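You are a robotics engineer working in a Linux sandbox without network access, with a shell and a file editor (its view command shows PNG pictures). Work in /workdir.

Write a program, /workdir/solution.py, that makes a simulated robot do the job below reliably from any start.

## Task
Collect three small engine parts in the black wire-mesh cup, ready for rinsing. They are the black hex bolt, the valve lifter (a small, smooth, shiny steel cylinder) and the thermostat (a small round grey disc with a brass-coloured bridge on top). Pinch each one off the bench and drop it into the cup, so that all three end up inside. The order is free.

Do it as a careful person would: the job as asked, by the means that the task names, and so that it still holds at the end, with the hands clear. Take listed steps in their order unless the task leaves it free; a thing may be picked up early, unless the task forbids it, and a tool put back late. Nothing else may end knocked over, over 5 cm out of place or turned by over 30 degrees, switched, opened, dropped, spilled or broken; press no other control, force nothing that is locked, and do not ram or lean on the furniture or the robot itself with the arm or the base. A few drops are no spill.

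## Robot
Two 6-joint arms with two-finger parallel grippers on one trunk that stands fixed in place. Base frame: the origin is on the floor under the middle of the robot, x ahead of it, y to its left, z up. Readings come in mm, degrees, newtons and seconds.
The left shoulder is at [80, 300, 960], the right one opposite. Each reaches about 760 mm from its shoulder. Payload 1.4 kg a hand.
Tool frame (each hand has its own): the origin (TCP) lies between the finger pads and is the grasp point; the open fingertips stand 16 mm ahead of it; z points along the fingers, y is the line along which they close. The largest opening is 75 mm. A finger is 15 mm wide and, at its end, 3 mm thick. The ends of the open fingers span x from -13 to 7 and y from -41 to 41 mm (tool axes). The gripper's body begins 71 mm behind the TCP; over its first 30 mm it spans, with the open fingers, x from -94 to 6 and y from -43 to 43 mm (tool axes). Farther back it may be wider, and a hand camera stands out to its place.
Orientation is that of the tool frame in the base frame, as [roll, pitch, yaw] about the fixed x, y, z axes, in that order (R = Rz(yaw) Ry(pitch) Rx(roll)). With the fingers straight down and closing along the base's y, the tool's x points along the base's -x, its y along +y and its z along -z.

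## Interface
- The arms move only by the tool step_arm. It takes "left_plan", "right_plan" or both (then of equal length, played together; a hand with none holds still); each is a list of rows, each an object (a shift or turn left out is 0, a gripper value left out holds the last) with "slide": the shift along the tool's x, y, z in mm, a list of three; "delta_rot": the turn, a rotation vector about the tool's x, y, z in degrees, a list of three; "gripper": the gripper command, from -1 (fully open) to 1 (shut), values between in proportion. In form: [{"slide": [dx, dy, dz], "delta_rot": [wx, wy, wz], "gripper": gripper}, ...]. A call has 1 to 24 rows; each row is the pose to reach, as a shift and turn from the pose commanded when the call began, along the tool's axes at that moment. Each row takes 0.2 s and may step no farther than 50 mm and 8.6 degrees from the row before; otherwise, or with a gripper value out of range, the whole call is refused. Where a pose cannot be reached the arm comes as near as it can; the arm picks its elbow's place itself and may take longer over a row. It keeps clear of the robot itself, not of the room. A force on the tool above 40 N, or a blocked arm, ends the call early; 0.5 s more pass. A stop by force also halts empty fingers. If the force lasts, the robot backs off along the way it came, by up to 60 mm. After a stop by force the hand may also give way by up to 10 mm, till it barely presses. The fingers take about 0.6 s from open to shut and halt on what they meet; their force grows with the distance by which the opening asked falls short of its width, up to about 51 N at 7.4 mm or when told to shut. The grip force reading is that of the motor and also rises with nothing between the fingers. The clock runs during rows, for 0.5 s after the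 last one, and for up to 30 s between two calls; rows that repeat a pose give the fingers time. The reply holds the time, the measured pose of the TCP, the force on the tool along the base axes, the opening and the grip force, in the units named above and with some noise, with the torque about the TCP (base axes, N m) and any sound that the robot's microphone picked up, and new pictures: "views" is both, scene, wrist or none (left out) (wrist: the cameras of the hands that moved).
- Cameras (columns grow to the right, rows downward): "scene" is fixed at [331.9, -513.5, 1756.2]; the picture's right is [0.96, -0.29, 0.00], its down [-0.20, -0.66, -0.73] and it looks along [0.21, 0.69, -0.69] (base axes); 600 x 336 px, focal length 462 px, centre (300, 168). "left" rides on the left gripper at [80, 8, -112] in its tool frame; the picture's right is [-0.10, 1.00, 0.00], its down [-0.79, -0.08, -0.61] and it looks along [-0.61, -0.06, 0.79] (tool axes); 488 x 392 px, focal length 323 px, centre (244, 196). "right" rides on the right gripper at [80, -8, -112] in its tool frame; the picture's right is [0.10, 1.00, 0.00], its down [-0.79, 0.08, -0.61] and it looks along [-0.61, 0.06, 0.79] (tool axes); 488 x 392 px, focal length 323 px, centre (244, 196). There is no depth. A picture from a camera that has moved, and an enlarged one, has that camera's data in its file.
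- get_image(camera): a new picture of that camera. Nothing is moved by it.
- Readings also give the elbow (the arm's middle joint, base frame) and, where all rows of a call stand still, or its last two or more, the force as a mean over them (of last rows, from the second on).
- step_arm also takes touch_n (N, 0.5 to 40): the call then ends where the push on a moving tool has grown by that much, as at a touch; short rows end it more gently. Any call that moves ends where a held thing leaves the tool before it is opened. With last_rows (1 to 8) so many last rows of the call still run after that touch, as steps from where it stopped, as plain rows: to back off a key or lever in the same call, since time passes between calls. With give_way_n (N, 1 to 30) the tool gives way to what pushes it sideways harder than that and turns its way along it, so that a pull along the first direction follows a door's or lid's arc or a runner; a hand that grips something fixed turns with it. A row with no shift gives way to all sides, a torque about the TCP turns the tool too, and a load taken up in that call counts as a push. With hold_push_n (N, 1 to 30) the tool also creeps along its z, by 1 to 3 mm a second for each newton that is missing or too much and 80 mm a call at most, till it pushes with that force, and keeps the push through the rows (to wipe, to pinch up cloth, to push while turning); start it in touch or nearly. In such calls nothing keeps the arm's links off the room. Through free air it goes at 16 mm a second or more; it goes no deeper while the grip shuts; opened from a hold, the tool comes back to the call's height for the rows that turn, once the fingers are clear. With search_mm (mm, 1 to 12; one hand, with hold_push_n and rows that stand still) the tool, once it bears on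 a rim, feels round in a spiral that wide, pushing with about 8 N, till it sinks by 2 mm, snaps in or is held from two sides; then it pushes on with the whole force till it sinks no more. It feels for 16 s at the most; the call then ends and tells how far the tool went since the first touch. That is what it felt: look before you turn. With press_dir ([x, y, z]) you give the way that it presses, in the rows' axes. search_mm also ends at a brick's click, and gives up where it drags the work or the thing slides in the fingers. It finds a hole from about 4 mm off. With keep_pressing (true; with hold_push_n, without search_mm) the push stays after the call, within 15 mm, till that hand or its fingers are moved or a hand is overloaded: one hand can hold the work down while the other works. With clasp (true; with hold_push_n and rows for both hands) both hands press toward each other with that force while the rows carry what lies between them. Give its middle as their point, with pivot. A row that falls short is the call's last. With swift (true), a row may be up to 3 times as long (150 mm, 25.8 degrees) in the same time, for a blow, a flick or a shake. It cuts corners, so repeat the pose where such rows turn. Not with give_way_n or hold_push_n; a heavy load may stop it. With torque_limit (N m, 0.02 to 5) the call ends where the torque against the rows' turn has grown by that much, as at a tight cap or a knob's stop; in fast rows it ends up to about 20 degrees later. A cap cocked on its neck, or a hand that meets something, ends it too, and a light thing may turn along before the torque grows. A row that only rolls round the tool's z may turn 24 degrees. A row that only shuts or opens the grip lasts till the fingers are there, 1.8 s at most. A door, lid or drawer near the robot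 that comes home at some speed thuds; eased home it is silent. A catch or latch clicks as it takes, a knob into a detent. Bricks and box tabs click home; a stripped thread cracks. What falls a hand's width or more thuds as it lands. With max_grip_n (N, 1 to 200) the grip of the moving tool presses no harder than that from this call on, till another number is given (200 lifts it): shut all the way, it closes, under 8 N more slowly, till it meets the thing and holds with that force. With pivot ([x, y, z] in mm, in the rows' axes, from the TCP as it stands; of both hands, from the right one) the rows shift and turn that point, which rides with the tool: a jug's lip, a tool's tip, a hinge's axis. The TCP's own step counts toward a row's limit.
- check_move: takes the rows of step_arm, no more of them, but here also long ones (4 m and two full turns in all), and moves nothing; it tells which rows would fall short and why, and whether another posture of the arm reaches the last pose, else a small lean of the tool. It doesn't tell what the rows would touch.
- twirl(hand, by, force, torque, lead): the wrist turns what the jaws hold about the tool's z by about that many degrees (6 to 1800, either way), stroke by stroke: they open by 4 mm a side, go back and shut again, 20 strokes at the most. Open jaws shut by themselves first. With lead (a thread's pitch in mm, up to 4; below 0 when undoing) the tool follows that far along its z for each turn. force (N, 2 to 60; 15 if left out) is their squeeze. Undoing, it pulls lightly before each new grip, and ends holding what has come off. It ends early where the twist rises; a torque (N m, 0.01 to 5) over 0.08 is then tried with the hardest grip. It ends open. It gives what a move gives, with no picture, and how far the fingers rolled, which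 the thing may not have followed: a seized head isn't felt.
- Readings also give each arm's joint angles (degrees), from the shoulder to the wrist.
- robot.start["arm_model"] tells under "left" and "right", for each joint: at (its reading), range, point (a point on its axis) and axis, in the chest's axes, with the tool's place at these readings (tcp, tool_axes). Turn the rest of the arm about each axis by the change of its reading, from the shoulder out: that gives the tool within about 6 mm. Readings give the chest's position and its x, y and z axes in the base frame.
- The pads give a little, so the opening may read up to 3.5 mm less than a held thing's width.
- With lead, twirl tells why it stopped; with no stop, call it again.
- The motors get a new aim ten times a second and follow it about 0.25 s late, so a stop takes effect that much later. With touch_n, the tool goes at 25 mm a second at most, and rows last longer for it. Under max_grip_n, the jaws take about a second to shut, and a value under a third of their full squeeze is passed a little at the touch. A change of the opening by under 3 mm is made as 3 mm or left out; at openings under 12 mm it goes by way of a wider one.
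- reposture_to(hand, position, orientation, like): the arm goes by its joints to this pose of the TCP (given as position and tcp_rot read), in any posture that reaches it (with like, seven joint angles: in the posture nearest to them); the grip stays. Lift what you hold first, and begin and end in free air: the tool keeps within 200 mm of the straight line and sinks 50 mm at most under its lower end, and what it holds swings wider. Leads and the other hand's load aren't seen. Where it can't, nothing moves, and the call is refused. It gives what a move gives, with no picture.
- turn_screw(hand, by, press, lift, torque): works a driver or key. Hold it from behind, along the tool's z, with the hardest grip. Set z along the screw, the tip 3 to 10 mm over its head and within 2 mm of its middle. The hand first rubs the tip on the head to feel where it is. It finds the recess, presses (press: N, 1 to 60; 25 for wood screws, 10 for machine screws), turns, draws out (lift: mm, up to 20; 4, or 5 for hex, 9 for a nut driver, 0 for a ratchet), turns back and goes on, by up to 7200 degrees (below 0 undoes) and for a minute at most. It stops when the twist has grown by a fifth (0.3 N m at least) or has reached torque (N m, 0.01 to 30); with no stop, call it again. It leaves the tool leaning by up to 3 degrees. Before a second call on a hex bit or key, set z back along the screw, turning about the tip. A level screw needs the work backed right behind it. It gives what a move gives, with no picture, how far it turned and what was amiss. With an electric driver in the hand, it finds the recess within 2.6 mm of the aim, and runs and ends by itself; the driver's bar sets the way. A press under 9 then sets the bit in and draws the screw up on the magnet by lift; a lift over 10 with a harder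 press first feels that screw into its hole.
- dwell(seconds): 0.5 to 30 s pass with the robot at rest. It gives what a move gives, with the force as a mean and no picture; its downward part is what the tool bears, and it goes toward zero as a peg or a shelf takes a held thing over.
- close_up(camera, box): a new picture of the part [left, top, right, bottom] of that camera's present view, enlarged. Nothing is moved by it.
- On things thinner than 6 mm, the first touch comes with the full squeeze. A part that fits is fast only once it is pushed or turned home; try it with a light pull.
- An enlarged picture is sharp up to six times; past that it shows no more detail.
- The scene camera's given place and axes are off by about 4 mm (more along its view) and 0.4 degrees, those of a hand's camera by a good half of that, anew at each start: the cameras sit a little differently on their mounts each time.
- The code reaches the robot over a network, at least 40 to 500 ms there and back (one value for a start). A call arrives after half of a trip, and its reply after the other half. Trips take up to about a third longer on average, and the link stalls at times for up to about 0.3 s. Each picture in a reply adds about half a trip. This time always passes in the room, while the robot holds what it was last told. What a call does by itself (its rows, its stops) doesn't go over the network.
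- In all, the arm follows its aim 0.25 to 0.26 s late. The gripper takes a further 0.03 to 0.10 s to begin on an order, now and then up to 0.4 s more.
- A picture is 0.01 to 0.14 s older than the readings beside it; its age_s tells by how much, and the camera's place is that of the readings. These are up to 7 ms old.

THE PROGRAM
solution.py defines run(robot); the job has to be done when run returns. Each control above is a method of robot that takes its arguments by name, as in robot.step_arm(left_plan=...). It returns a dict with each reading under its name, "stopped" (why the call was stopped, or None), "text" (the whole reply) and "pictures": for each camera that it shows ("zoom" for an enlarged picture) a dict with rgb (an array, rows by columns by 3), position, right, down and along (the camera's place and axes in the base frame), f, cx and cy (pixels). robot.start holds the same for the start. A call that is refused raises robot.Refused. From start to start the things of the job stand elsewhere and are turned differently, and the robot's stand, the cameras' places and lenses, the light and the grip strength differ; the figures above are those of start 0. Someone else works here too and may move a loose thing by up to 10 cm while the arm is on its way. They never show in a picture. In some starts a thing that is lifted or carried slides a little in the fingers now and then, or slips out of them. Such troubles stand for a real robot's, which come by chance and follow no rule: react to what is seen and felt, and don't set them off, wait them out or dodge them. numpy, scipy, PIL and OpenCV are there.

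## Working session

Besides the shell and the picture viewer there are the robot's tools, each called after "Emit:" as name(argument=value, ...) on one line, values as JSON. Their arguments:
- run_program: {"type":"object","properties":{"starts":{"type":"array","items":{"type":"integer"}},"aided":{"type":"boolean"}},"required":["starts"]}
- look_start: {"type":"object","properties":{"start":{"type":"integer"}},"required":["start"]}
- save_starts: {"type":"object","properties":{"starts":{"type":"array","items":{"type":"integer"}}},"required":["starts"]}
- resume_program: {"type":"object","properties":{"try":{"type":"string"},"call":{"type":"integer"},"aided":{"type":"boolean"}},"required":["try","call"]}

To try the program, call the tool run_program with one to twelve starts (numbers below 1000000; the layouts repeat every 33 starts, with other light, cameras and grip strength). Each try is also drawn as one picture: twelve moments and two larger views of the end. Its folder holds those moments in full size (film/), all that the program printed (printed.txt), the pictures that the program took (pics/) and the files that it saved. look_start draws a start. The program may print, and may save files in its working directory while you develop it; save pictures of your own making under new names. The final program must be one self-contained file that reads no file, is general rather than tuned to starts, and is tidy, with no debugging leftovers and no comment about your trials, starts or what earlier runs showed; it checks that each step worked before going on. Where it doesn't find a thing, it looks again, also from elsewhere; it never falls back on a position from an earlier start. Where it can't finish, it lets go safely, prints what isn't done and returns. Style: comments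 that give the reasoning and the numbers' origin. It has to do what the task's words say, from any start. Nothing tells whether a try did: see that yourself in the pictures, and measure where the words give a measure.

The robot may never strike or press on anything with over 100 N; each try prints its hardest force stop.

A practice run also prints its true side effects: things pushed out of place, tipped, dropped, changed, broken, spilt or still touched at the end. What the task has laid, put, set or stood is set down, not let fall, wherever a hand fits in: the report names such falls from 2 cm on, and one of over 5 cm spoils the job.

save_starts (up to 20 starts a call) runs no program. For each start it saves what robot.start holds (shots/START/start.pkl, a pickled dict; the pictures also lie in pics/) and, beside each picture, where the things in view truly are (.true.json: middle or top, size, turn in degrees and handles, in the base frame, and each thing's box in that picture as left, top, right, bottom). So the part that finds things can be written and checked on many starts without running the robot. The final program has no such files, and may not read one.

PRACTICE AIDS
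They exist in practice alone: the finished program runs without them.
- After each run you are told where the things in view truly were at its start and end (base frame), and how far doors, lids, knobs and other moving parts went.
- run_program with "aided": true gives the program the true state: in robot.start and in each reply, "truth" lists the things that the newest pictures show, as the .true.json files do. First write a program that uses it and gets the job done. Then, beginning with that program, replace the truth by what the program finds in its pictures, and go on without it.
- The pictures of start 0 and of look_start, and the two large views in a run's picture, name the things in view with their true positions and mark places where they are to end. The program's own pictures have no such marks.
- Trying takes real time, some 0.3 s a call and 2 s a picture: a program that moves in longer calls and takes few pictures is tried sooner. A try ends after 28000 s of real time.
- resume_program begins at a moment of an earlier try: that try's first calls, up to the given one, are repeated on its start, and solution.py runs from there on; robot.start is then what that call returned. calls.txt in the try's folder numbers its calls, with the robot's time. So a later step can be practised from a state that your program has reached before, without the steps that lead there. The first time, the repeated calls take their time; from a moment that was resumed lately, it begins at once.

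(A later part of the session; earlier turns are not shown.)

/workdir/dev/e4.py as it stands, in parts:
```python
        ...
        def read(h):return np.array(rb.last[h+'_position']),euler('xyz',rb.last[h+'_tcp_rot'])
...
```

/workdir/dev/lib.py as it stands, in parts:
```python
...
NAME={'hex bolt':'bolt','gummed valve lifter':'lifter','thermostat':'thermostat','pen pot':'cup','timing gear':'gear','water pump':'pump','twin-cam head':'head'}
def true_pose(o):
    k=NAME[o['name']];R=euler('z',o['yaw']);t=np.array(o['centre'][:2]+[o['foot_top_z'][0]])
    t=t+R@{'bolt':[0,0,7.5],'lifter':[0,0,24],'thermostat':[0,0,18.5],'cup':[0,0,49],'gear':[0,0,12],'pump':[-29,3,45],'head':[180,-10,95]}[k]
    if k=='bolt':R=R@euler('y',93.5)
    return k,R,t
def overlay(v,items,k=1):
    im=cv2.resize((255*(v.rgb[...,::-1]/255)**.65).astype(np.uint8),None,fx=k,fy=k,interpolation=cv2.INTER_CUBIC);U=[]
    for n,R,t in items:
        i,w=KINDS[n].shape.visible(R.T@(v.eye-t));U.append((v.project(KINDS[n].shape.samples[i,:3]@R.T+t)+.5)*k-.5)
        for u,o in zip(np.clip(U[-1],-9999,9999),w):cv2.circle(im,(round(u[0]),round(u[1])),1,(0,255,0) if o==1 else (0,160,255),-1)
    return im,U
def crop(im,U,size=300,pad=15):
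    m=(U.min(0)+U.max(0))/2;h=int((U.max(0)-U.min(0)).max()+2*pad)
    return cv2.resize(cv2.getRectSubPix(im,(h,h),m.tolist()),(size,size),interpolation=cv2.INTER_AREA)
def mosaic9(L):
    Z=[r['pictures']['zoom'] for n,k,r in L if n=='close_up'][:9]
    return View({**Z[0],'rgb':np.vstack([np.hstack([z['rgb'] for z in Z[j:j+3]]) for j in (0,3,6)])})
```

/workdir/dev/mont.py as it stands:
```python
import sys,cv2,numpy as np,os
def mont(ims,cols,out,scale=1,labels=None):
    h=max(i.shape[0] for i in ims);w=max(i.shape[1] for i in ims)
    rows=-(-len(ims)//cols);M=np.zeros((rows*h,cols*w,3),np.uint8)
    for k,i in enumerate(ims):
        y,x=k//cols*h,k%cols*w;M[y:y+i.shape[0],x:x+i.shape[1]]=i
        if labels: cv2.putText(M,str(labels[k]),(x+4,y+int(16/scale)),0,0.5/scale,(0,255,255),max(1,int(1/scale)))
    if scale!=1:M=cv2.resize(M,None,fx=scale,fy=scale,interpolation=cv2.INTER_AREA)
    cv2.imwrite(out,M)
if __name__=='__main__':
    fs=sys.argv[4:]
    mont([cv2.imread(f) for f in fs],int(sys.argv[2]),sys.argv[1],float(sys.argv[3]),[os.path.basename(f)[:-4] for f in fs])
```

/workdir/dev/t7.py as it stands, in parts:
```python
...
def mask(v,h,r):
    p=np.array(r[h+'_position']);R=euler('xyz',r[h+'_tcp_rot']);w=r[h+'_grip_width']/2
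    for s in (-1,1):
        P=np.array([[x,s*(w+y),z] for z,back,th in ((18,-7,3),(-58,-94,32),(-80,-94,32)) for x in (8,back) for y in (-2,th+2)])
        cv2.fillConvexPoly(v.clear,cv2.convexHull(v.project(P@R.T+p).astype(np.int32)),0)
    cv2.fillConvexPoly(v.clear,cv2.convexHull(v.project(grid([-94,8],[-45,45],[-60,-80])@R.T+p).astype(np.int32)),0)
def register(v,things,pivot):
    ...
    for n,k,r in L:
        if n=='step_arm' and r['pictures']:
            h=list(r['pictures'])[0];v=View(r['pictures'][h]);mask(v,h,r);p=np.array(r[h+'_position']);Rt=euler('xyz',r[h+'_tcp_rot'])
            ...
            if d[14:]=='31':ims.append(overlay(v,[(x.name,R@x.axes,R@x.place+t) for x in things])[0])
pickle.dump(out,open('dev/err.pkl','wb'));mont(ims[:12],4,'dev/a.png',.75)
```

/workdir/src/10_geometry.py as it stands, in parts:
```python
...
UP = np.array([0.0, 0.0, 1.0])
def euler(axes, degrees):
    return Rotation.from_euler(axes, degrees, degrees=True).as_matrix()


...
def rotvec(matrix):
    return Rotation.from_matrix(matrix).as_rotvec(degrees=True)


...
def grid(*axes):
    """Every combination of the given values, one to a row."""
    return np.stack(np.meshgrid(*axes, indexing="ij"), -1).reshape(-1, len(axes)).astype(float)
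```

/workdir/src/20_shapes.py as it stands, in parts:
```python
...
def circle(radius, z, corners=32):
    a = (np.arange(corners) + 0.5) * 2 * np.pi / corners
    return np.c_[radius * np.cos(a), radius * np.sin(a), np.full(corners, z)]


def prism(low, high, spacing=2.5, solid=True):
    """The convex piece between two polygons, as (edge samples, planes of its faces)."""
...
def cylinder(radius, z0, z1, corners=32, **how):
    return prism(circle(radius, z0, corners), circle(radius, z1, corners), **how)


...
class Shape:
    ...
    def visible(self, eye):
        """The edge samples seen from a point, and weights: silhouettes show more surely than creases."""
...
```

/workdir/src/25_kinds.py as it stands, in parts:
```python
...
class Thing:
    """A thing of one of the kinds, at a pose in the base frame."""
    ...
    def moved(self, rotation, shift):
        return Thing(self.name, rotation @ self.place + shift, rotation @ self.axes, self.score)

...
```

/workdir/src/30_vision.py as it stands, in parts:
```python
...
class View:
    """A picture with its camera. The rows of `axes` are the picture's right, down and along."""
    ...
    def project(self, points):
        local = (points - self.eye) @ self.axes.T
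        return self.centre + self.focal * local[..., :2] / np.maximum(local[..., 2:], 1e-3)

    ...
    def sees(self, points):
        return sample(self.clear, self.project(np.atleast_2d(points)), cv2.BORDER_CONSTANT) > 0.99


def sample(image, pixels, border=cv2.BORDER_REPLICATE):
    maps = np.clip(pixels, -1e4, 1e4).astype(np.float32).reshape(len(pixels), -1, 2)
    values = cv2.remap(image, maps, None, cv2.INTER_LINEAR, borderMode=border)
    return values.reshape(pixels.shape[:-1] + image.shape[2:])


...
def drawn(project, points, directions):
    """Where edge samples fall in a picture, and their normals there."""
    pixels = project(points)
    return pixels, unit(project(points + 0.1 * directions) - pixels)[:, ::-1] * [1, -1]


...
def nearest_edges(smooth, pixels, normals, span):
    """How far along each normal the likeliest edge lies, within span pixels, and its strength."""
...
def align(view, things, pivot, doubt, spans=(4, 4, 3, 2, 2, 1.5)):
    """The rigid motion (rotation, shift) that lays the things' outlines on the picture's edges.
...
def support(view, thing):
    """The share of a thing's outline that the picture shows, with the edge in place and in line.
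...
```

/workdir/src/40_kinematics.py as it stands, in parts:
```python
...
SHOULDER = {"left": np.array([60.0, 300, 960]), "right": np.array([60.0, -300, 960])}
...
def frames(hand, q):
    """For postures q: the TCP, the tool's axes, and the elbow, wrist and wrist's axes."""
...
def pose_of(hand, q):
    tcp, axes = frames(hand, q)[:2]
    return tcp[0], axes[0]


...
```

```bash
cd /workdir && cat > dev/t8.py <<'E'
exec(open('dev/lib.py').read())
ims=[]
for d in ['runs/006_start4','runs/006_start31']:
    L=pickle.load(open(d+'/log.pkl','rb'));v=mosaic9(L);ims.append(v.rgb[...,::-1])
mont(ims,1,'dev/a.png',.7)
E
python3 dev/t8.py; python3 - <<'E'
import pickle,numpy as np
np.set_printoptions(precision=1,suppress=True,linewidth=190)
L=pickle.load(open('/workdir/runs/006_start4/log.pkl','rb'))
r=L[0][2]
for k,v in r.items():
    if k not in('pictures','truth','text'):print(k,v)
print(L[1][2].keys())
print({k:v for k,v in r['pictures']['left'].items() if k!='rgb'})
for o in L[-1][1].values():print(o)
E
```

```text
stopped None
t 0.0
left_position [398.3, 299.9, 884.7]
left_tcp_rot [179.6, 0.3, 179.6]
left_wrist_force [-0.2, -0.8, 0.0]
left_wrist_torque [0.08, 0.0, 0.05]
left_grip_width 75.0
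left_gripper_force 0.1
left_joint angles [0.3, 26.7, 0.0, 93.3, 59.7, 90.4, -0.2]
left_elbow [199.0, 299.1, 1196.0]
right_position [397.1, -299.2, 884.3]
right_tcp_rot [179.7, 0.1, -179.7]
right_wrist_force [0.0, 0.5, 0.3]
right_wrist_torque [0.01, 0.0, 0.01]
right_grip_width 75.0
right_gripper_force 0.1
right_joint angles [0.0, 26.7, 0.0, 93.4, 59.7, 89.7, -0.2]
right_elbow [199.0, -300.1, 1195.8]
chest position [0.0, 0.1, 959.9]
chest axes [[1.0, 0.0, 0.0], [0.0, 1.0, 0.0], [0.0, 0.0, 1.0]]
arm_model {'left': {'at': [0.26, 26.68, 0.0, 93.28, 59.69, 90.44, -0.18], 'range': [[-148.0, 173.0], [-88.0, 118.0], [0.0, 0.0], [2.0, 175.0], [-88.0, 88.0], [2.0, 178.0], [-118.0, 118.0]], 'point': [[60.0, 300.0, -40.9], [80.0, 299.9, 0.0], [80.0, 299.9, 0.0], [198.6, 299.4, 235.9], [440.8, 298.3, 165.5], [480.7, 298.1, 91.7], [441.4, 298.6, 56.2]], 'axis': [[0.0, 0.0, -1.0], [0.0045, 1.0, 0.0], [0.0, 0.0, 0.0], [0.0045, 1.0, 0.0], [0.0045, 1.0, 0.0], [1.0, -0.0045, 0.0059], [-0.006, -0.0076, 1.0]], 'slides': [False, False, False, False, False, False, False], 'tcp': [398.2, 299.9, -75.1], 'tool_axes': [[-1.0, 0.0076, -0.0059], [0.0076, 0.9999, 0.0076], [0.006, 0.0076, -1.0]]}, 'right': {'at': [0.04, 26.73, 0.0, 93.42, 59.74, 89.68, -0.23], 'range': [[-148.0, 173.0], [-88.0, 118.0], [0.0, 0.0], [2.0, 175.0], [-88.0, 88.0], [2.0, 178.0], [-118.0, 118.0]], 'point': [[60.0, -300.0, -40.9], [80.0, -300.0, 0.0], [80.0, -300.0, 0.0], [198.7, -299.9, 235.8], [440.7, -299.7, 164.6], [480.4, -299.7, 90.7], [440.9, -299.5, 55.3]], 'axis': [[0.0, 0.0, 1.0], [-0.0007, 1.0, 0.0], [0.0, 0.0, 0.0], [-0.0007, 1.0, 0.0], [-0.0007, 1.0, 0.0], [-1.0, -0.0007, -0.0019], [0.0019, 0.0057, -1.0]], 'slides': [False, False, False, False, False, False, False], 'tcp': [397.2, -299.0, -75.8], 'tool_axes': [[-1.0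, -0.0046, -0.0019], [-0.0046, 1.0, 0.0056], [0.0019, 0.0057, -1.0]]}}
dict_keys(['stopped', 'text', 't', 'left_position', 'left_tcp_rot', 'left_wrist_force', 'left_wrist_torque', 'left_grip_width', 'left_gripper_force', 'left_joint angles', 'left_elbow', 'right_position', 'right_tcp_rot', 'right_wrist_force', 'right_wrist_torque', 'right_grip_width', 'right_gripper_force', 'right_joint angles', 'right_elbow', "left joints allow a turn about the tool's z of", 'chest position', 'chest axes', 'truth', 'pictures'])
{'position': array([317.4, 307.2, 995.9]), 'right': array([0.1, 1. , 0. ]), 'down': array([ 0.8, -0.1,  0.6]), 'along': array([ 0.6, -0.1, -0.8]), 'f': 322.9, 'cx': 244.0, 'cy': 196.0, 'age_s': 0.049}
{'name': 'hex bolt', 'centre': [600.0, 35.0, 915.0], 'size': [69.0, 22.0, 20.0], 'yaw': 87.0, 'tilt': 0, 'foot_top_z': [905.0, 924.0]}
{'name': 'pen pot', 'centre': [713.0, 114.0, 954.0], 'size': [80.0, 80.0, 98.0], 'yaw': 102.0, 'tilt': 0, 'foot_top_z': [905.0, 1003.0]}
{'name': 'gummed valve lifter', 'centre': [573.0, 221.0, 929.0], 'size': [21.0, 21.0, 48.0], 'yaw': 55.0, 'tilt': 0, 'foot_top_z': [905.0, 953.0]}
{'name': 'thermostat', 'centre': [619.0, -152.0, 915.0], 'size': [52.0, 52.0, 21.0], 'yaw': -85.0, 'tilt': 0, 'foot_top_z': [905.0, 926.0]}
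{'name': 'timing gear', 'centre': [537.0, 328.0, 917.0], 'size': [87.0, 87.0, 24.0], 'yaw': -88.0, 'tilt': 0, 'foot_top_z': [905.0, 929.0]}
{'name': 'rocker arm', 'centre': [751.0, -334.0, 915.0], 'size': [75.0, 22.0, 21.0], 'yaw': 6.0, 'tilt': 0, 'foot_top_z': [905.0, 926.0]}
{'name': 'twin-cam head', 'centre': [706.0, 554.0, 1000.0], 'size': [480.0, 130.0, 190.0], 'yaw': -87.0, 'tilt': 0, 'foot_top_z': [905.0, 1095.0]}
{'name': 'water pump', 'centre': [755.0, -89.0, 951.0], 'size': [214.0, 157.0, 93.0], 'yaw': -85.0, 'tilt': 0, 'foot_top_z': [905.0, 998.0]}
{'name': 'oil filter', 'centre': [491.0, 746.0, 955.0], 'size': [75.0, 75.0, 100.0], 'yaw': -81.0, 'tilt': 0, 'foot_top_z': [905.0, 1005.0]}
{'name': 'ball bearing', 'centre': [516.0, 534.0, 913.0], 'size': [62.0, 59.0, 17.0], 'yaw': -86.0, 'tilt': 0, 'foot_top_z': [905.0, 922.0]}
```

View /workdir/dev/a.png

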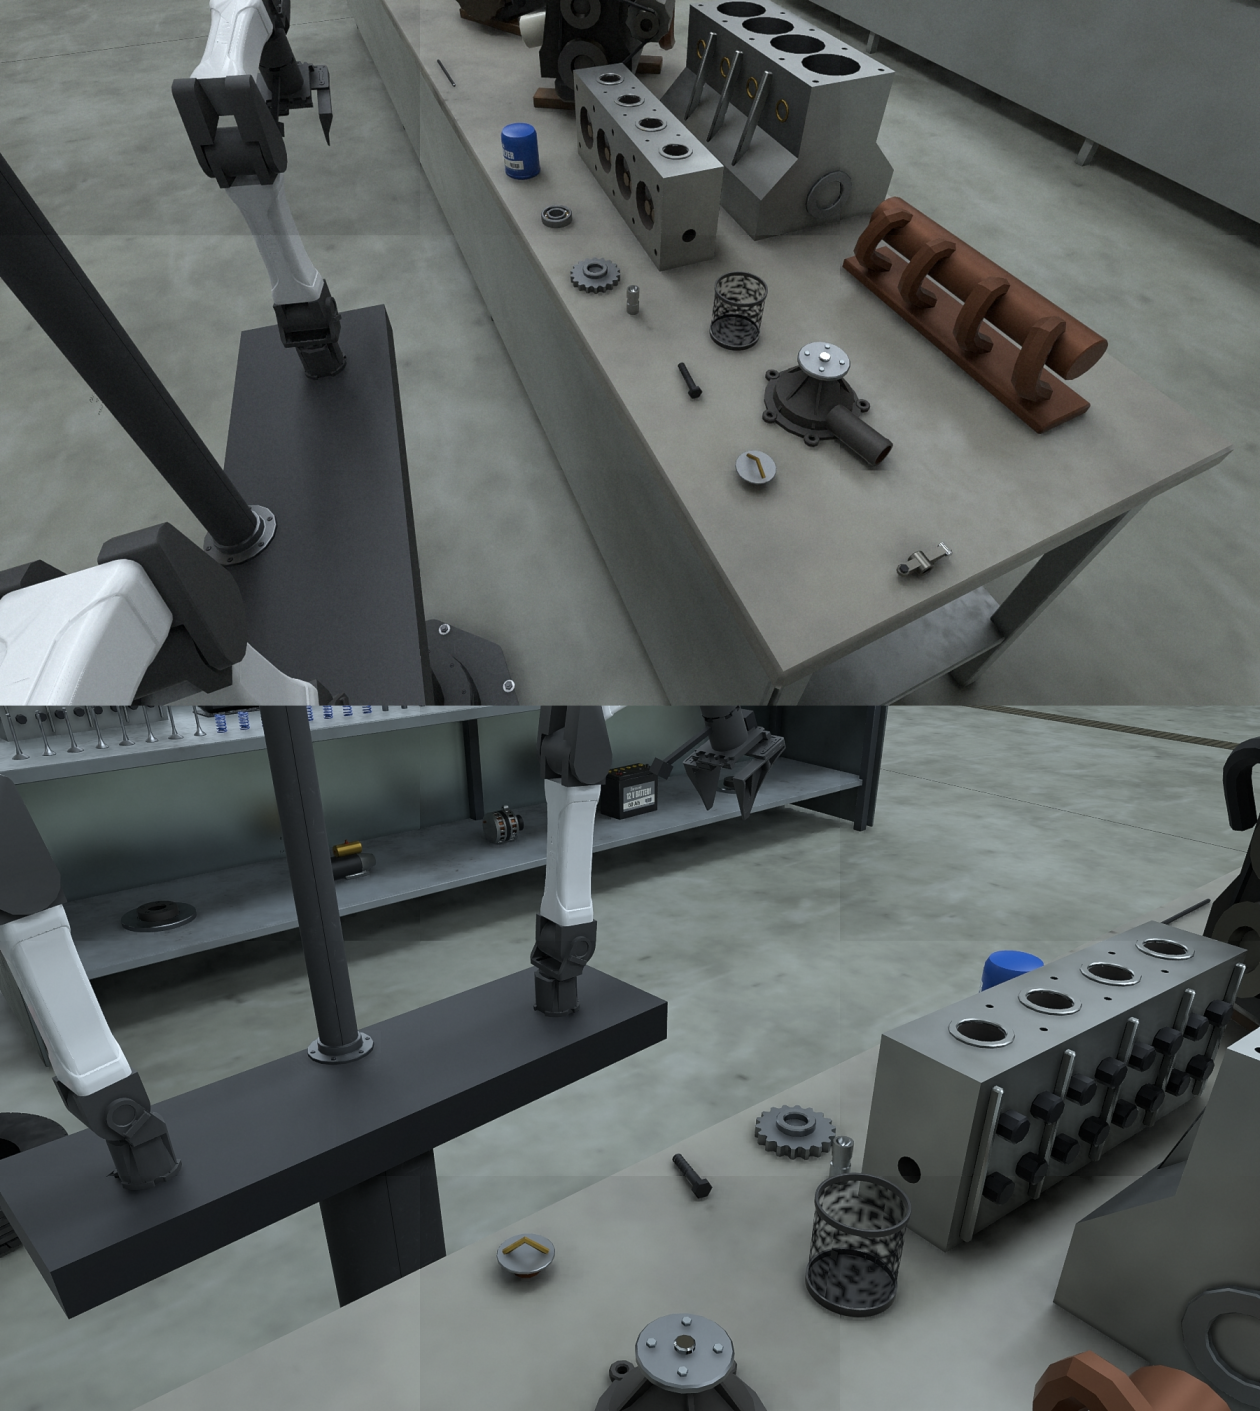

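```bash
cd /workdir && cat > dev/t9.py <<'E'
exec(open('dev/lib.py').read())
from scipy.optimize import least_squares
np.set_printoptions(precision=2)
D=[d for d in pickle.load(open('dev/err.pkl','rb')) if d[5]>=3]
keys=sorted(set((d[0],d[1]) for d in D));print(len(D),len(keys))
def lever(h,q):
    tcp,ax,el,wr,link=[x[0] for x in frames(h,q)];S=SHOULDER[h];sw=euler('z',q[0]);y=sw[:,1]
    com=tcp+ax@[-40,0,-120];c=wr+link@[74,0,0];g=-UP
    return np.array([0,np.cross(wr*.5+com*.5-S,g)@y/400,np.cross(wr*.5+com*.5-el,g)@y/300,np.cross(com-wr,g)@y/100,np.cross(com-c,g)@link[:,2]/50,np.cross(ax[:,0],g)@ax[:,2]])
def res(x,sag):
    out=[]
    for s,h,q,dp,dw,ok in D:
        i=keys.index((s,h));dq=x[6+6*i:12+6*i]+sag*x[:6]*lever(h,q)
        p,R=pose_of(h,q);p2,R2=pose_of(h,q+dq);A=euler('z',q[0])
        out.append(np.r_[(p2-p-dp)@A/2,(rotvec(R2@R.T)-dw)@A/.3])
    return np.r_[np.ravel(out),x/30]
for sag in (0,1):
    f=least_squares(res,np.zeros(6+6*len(keys)),args=(sag,),loss='soft_l1',max_nfev=12);r=f.fun[:6*len(D)].reshape(-1,6)*[2,2,2,.3,.3,.3]
    print('sag',f.x[:6],'rms',np.sqrt((r**2).mean(0)),'med',np.median(abs(r),0))
for i,k in enumerate(keys):
    m=[j for j,d in enumerate(D) if d[:2]==k];print(k,len(m),f.x[6+6*i:12+6*i],r[m].mean(0),r[m].std(0))
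E
time python3 dev/t9.py
```

```text
101 15
sag [0. 0. 0. 0. 0. 0.] rms [1.69 4.16 2.05 0.29 0.26 0.19] med [1.22 1.76 1.1  0.14 0.18 0.12]
sag [ 0.    0.3   0.14  0.67 -0.3  -0.14] rms [1.65 4.16 2.12 0.27 0.23 0.2 ] med [1.03 1.5  1.2  0.13 0.17 0.12]
('1', 'left') 8 [ 0.16  0.71 -1.51  1.33 -0.27  3.07] [ 0.06  0.53  0.09 -0.01 -0.01 -0.09] [0.68 0.3  1.47 0.2  0.24 0.12]
('1', 'right') 4 [-0.34 -0.55  1.06 -0.07  0.22  1.31] [ 0.08 -0.41  0.16  0.05 -0.02  0.02] [1.83 0.73 2.19 0.27 0.19 0.24]
('14', 'left') 5 [ 0.83 -1.01  0.28 -1.21 -2.56  0.5 ] [-0.31  1.45 -0.3  -0.05 -0.04 -0.07] [2.15 3.85 1.56 0.37 0.32 0.1 ]
('14', 'right') 6 [ 1.17 -0.64  0.54 -1.46 -2.08 -0.38] [ 0.54 -1.46 -0.82  0.12  0.08  0.24] [1.61 1.42 2.83 0.34 0.34 0.18]
('17', 'right') 8 [ 0.23  1.09 -1.63  2.53 -0.18  3.3 ] [-0.65 -0.35 -0.47 -0.01 -0.01 -0.  ] [1.73 3.64 2.12 0.11 0.19 0.26]
('18', 'left') 8 [-0.34  1.39 -2.66  0.94  2.04 -1.76] [-0.27  0.52 -0.02  0.03 -0.05 -0.06] [1.22 2.   1.52 0.2  0.25 0.22]
('18', 'right') 6 [ 0.48  0.3  -0.67  0.2  -1.39  1.1 ] [-0.37 -0.21 -0.17  0.01 -0.03  0.  ] [1.34 0.64 1.37 0.08 0.17 0.14]
('20', 'left') 8 [ 0.57  2.11 -3.71  3.34 -1.68 -0.49] [-0.63 -1.02 -0.72 -0.01 -0.06  0.06] [1.78 1.96 2.48 0.17 0.21 0.1 ]
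('20', 'right') 7 [ 0.27 -4.41  3.67 -3.8  -0.59  2.16] [ 0.21 -4.39  0.01 -0.02  0.    0.18] [ 2.36 11.07  2.62  0.38  0.21  0.22]
('27', 'left') 6 [ 0.45 -0.04 -1.17  1.37 -0.43 -1.65] [-0.18 -0.07 -0.27 -0.03 -0.02  0.01] [1.35 2.43 1.52 0.14 0.32 0.24]
('27', 'right') 8 [-0.22 -1.21  0.65 -1.42  1.23 -1.38] [ 0.13 -0.03  0.06  0.01  0.02  0.02] [1.12 3.69 0.68 0.21 0.17 0.08]
('31', 'left') 8 [-0.61  1.42 -1.89  1.69  2.5  -2.9 ] [-0.05  0.51  0.02 -0.02 -0.01 -0.07] [1.45 1.93 2.27 0.41 0.16 0.19]
('31', 'right') 5 [-0.72  1.52 -2.1   1.62  1.17  0.53] [-0.31  2.57  0.26  0.18 -0.03 -0.15] [2.13 3.81 1.71 0.44 0.28 0.17]
('4', 'left') 7 [-0.48  3.02 -3.81  4.53  3.12 -1.52] [-0.64 -0.01 -0.7  -0.05 -0.06  0.01] [1.05 4.01 3.78 0.2  0.14 0.16]
('4', 'right') 7 [ 0.1  -0.77  0.05  0.53  0.07  0.61] [-0.11 -0.12 -0.06 -0.01 -0.01  0.03] [1.9  2.88 0.95 0.16 0.18 0.1 ]
real	1m15.458s
user	1m15.815s
sys	0m0.164s
```

```bash
cd /workdir && cat > dev/t8.py <<'E'
exec(open('dev/lib.py').read())
ims={k:[] for k in('lifter','gear','pump')}
for d in sorted(glob.glob('runs/006_*')):
    L=pickle.load(open(d+'/log.pkl','rb'));v=mosaic9(L);T=L[-1][1]
    Z=[r['pictures']['zoom'] for n,k,r in L if n=='close_up'][9:]
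    for o in T.values():
        if NAME.get(o['name']) in ims:
            n,R,t=true_pose(o);w=View(Z[1]) if n=='lifter' else v
            im,U=overlay(w,[(n,R,t)],2)
            if n=='lifter':im=overlay(w,[],2)[0]
            ims[n].append(crop(im,U[0],200 if n!='pump' else 400))
mont(ims['lifter']+ims['gear'],8,'dev/a.png');mont(ims['pump'],4,'dev/b.png')
cv2.imwrite('dev/a.png',np.vstack([cv2.imread('dev/a.png'),cv2.imread('dev/b.png')]))
E
python3 dev/t8.py
```

```text
(no output)
```

View /workdir/dev/a.png

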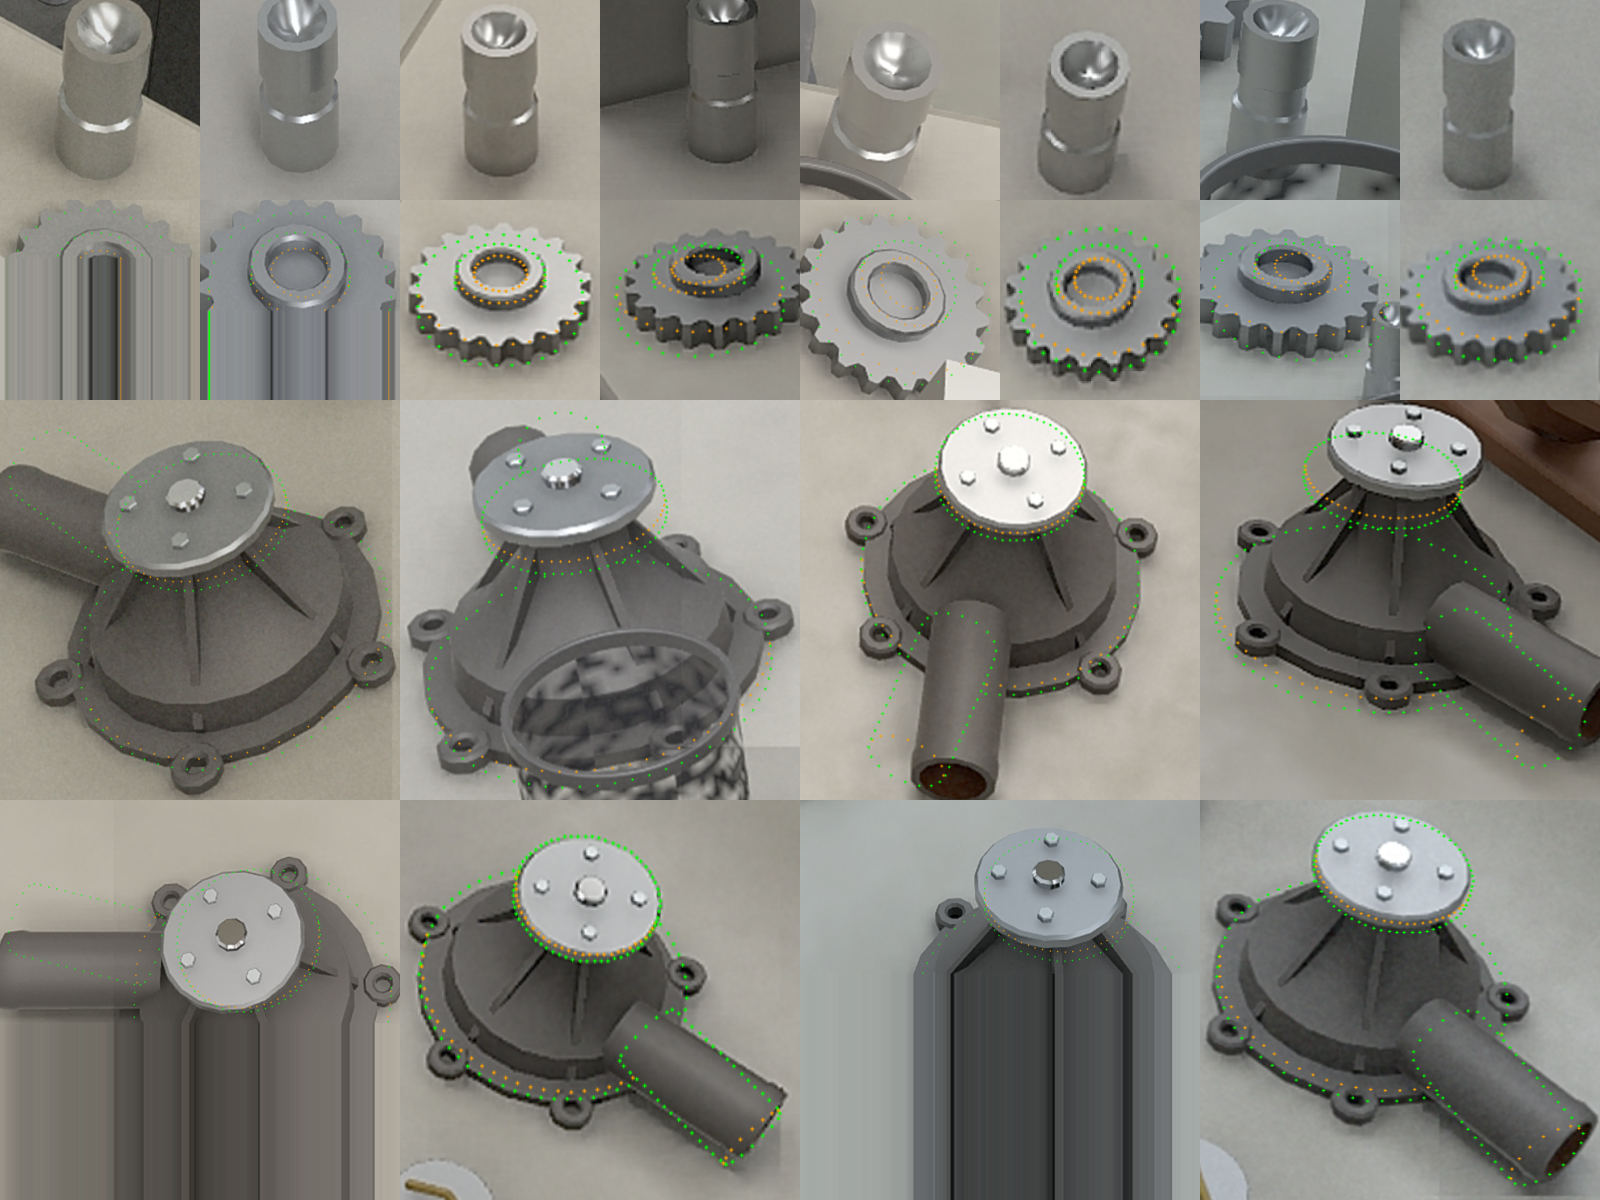

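```bash
cd /workdir && cat > dev/t8.py <<'E'
exec(open('dev/lib.py').read())
ims=[];im2=[];im3=[]
for d in ['runs/006_start%d'%i for i in (17,20,27,4,1)]:
    L=pickle.load(open(d+'/log.pkl','rb'));v=mosaic9(L);T=L[-1][1]
    th={n:Thing(n,t,R) for n,R,t in (true_pose(o) for o in T.values() if o['name'] in NAME)}
    M=align(v,[th[k] for k in('bolt','lifter','thermostat','cup')],th['bolt'].place,[10]*3+[.5]*3,(14,14,10,8,6,4,3,2,2))
    for n,z,s,out in(('gear',2,.33,ims),('pump',-37,.9,im2),('pump',-15,.9,im3)):
        t=th[n].moved(*M);G=grid(np.arange(-160,160),np.arange(-160,160))*s;P=np.c_[G[:,1],-G[:,0],np.full(len(G),z)]@t.axes.T+t.place
        im=(255*(sample(v.rgb,v.project(P).reshape(320,320,2))[...,::-1]/255)**.6).astype(np.uint8).copy()
        step=10 if n=='gear' else 20
        for a,b in grid(np.arange(-140,141,step),np.arange(-140,141,step)):cv2.circle(im,(round(160+a/s),round(160+b/s)),1,(0,0,255) if a==b==0 else (0,255,0),-1)
        out.append(im)
mont(ims+im2+im3,5,'dev/a.png')
E
python3 dev/t8.py
```

```text
(no output)
```

View /workdir/dev/a.png

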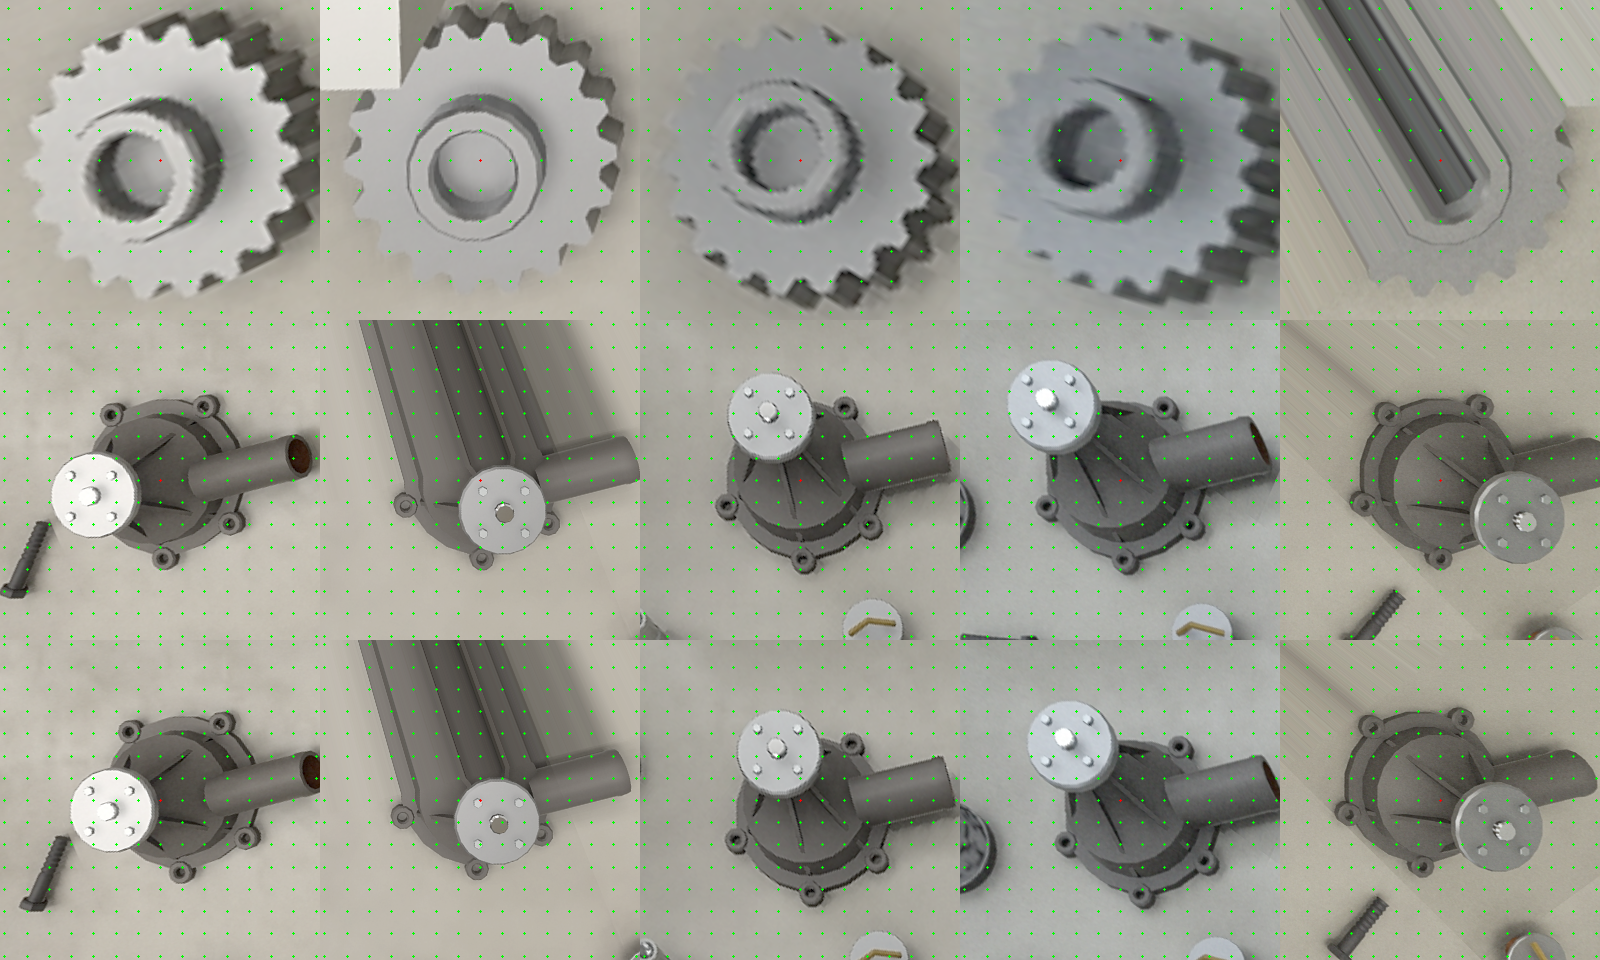

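```bash
cd /workdir && cat > dev/t10.py <<'E'
src=open('dev/t7.py').read();exec(src[:src.index('out=[]')])
out=[]
for d in sorted(glob.glob('runs/006_*')):
    L=pickle.load(open(d+'/log.pkl','rb'));T=L[-1][1]
    P=[true_pose(o) for o in T.values() if o['name'] in NAME];th={n:Thing(n,t,R) for n,R,t in P}
    base=[x for n,x in th.items() if n not in('pump','gear')]
    def keep(v,R,t,cam,r):
        if sum(support(v,x.moved(R,t))>.5 for x in base)>=3:
            A=v.axes@R;out.append((d[14:],cam,dict(rgb=v.rgb,position=R.T@(v.eye-t),right=A[0],down=A[1],along=A[2],f=v.focal,cx=v.centre[0]+.5,cy=v.centre[1]+.5),v.clear.astype(np.uint8),P))
    v=mosaic9(L);keep(v,*align(v,base,th['bolt'].place,[10]*3+[.5]*3,(14,14,10,8,6,4,3,2,2)),'scene',None)
    for n,k,r in L:
        if n=='step_arm' and r['pictures']:
            h=list(r['pictures'])[0];v=View(r['pictures'][h]);mask(v,h,r);keep(v,*register(v,base,np.array(r[h+'_position']))[:2],h,r)
pickle.dump(out,open('dev/views.pkl','wb'));print(len(out))
E
python3 dev/t10.py; cat > dev/t11.py <<'E'
exec(open('dev/lib.py').read())
D=pickle.load(open('dev/views.pkl','rb'));V=[]
for s,c,pic,cl,P in D:
    v=View(pic);v.clear=cl.astype(np.float32);v.sm=cv2.GaussianBlur(v.log,(0,0),.7);V.append((v,{n:(R,t) for n,R,t in P}))
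def fit(name,make,x,spans):
    x=np.array(x,float)
    for span in spans:
        S=make(x);dS=[(make(x+.01*e).samples[:,:3]-S.samples[:,:3])/.01 for e in np.eye(len(x))];J=[];O=[];W=[]
        for v,P in V:
            if name not in P:continue
            R,t=P[name]
            if not v.sees(t)[0]:continue
            i,w=S.visible((v.eye-t)@R);p=S.samples[i,:3]@R.T+t;u,n=drawn(v.project,p,S.samples[i,3:6]@R.T);k=v.focal/np.linalg.norm(t-v.eye)
            o,st=nearest_edges(v.sm,u,n,max(1.5,span*k));J.append(np.stack([((v.project(p+.01*d[i]@R.T)-u)*n).sum(1)/.01 for d in dS],1));O.append(o);W.append(w*st*v.sees(p))
        J,O,W=np.vstack(J),np.concatenate(O),np.concatenate(W);st=np.zeros(len(x))
        for _ in range(4):
            w=W/(1+((O-J@st)/(span/3))**2);st=np.linalg.solve(J.T@(J*w[:,None])+np.eye(len(x)),J.T@(w*O))
        x+=st
    print(name,x);return make(x)
def pump(x):
    ox,oy,a,rf,zf,rb,zb,rn,zn,rp,z0,z1,rs,zs,s1,ys,rl,zl,rc,zc=x[:20]
    sp=[circle(rs,s,16)@euler('y',90).T+[0,ys,zs] for s in(55,s1)]
    lugs=[prism(*(circle(rl,z,12)+[*x[20+2*i:22+2*i],0] for z in(-45,zl)),spacing=9) for i in range(5)]
    S=Shape(cylinder(rf,-45,zf,spacing=7),cylinder(rb,zf,zb,spacing=5.5),prism(circle(rb,zb),circle(rn,zn),spacing=11),cylinder(rp,z0,z1,spacing=7),prism(*sp,spacing=8.2),cylinder(rc,z1,zc,12,spacing=9),*lugs)
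    R=euler('z',a)
    for k in(0,3,6,9):S.samples[:,k:k+3]=S.samples[:,k:k+3]@R.T
    S.samples[:,:2]+=[ox,oy]
    for p in S.solids:p[:,:3]=p[:,:3]@R.T;p[:,3]+=p[:,:2]@[ox,oy]
    return S
lug=np.ravel([[71*np.cos(a),71*np.sin(a)] for a in np.radians(np.array([59,126,198,273,327])-13)])
Sp=fit('pump',pump,[1,3,13,68,-37,58,-21,20,20,35,36,42,19,-20,135,0,10,-35,8,48,*lug],[5,5,4,4,3,3,2,2,2])
# teeth
a=np.arange(720)*np.pi/360;F=0
for v,P in V:
    if 'gear' in P and v.rgb.shape[1]>1000 and v.sees(P['gear'][1])[0]:
        R,t=P['gear'];f=np.fft.rfft(sample(v.log,v.project(np.c_[42*np.cos(a),42*np.sin(a),2+0*a]@R.T+t)).mean(1));k=15+abs(f[15:30]).argmax();print(k,np.degrees(np.angle(f[k])).round(),end=';')
KINDS['pump']=KINDS['pump']._replace(shape=Sp);ims=[]
for v,P in V[::3]:
    if 'pump' in P and v.sees(P['pump'][1])[0]:
        im,U=overlay(v,[('pump',*P['pump'])],4 if v.rgb.shape[1]<1000 else 2);ims.append(crop(im,U[0],350))
mont(ims[:8],4,'dev/a.png')
E
time python3 dev/t11.py
```

```text
117
pump [  1.9   2.1  12.4  69.8 -39.   55.9 -20.3  21.8  23.3  36.   41.   45.7  17.2 -20.7 131.5   1.2  10.7 -39.    4.4  48.8  49.9  54.1 -33.2  64.5 -71.9  -9.2 -15.6 -70.4  49.1 -52.9]
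16 90.0;18 -41.0;18 -60.0;18 -57.0;18 -39.0;17 -4.0;18 -60.0;
real	0m11.920s
user	0m11.204s
sys	0m1.233s
```

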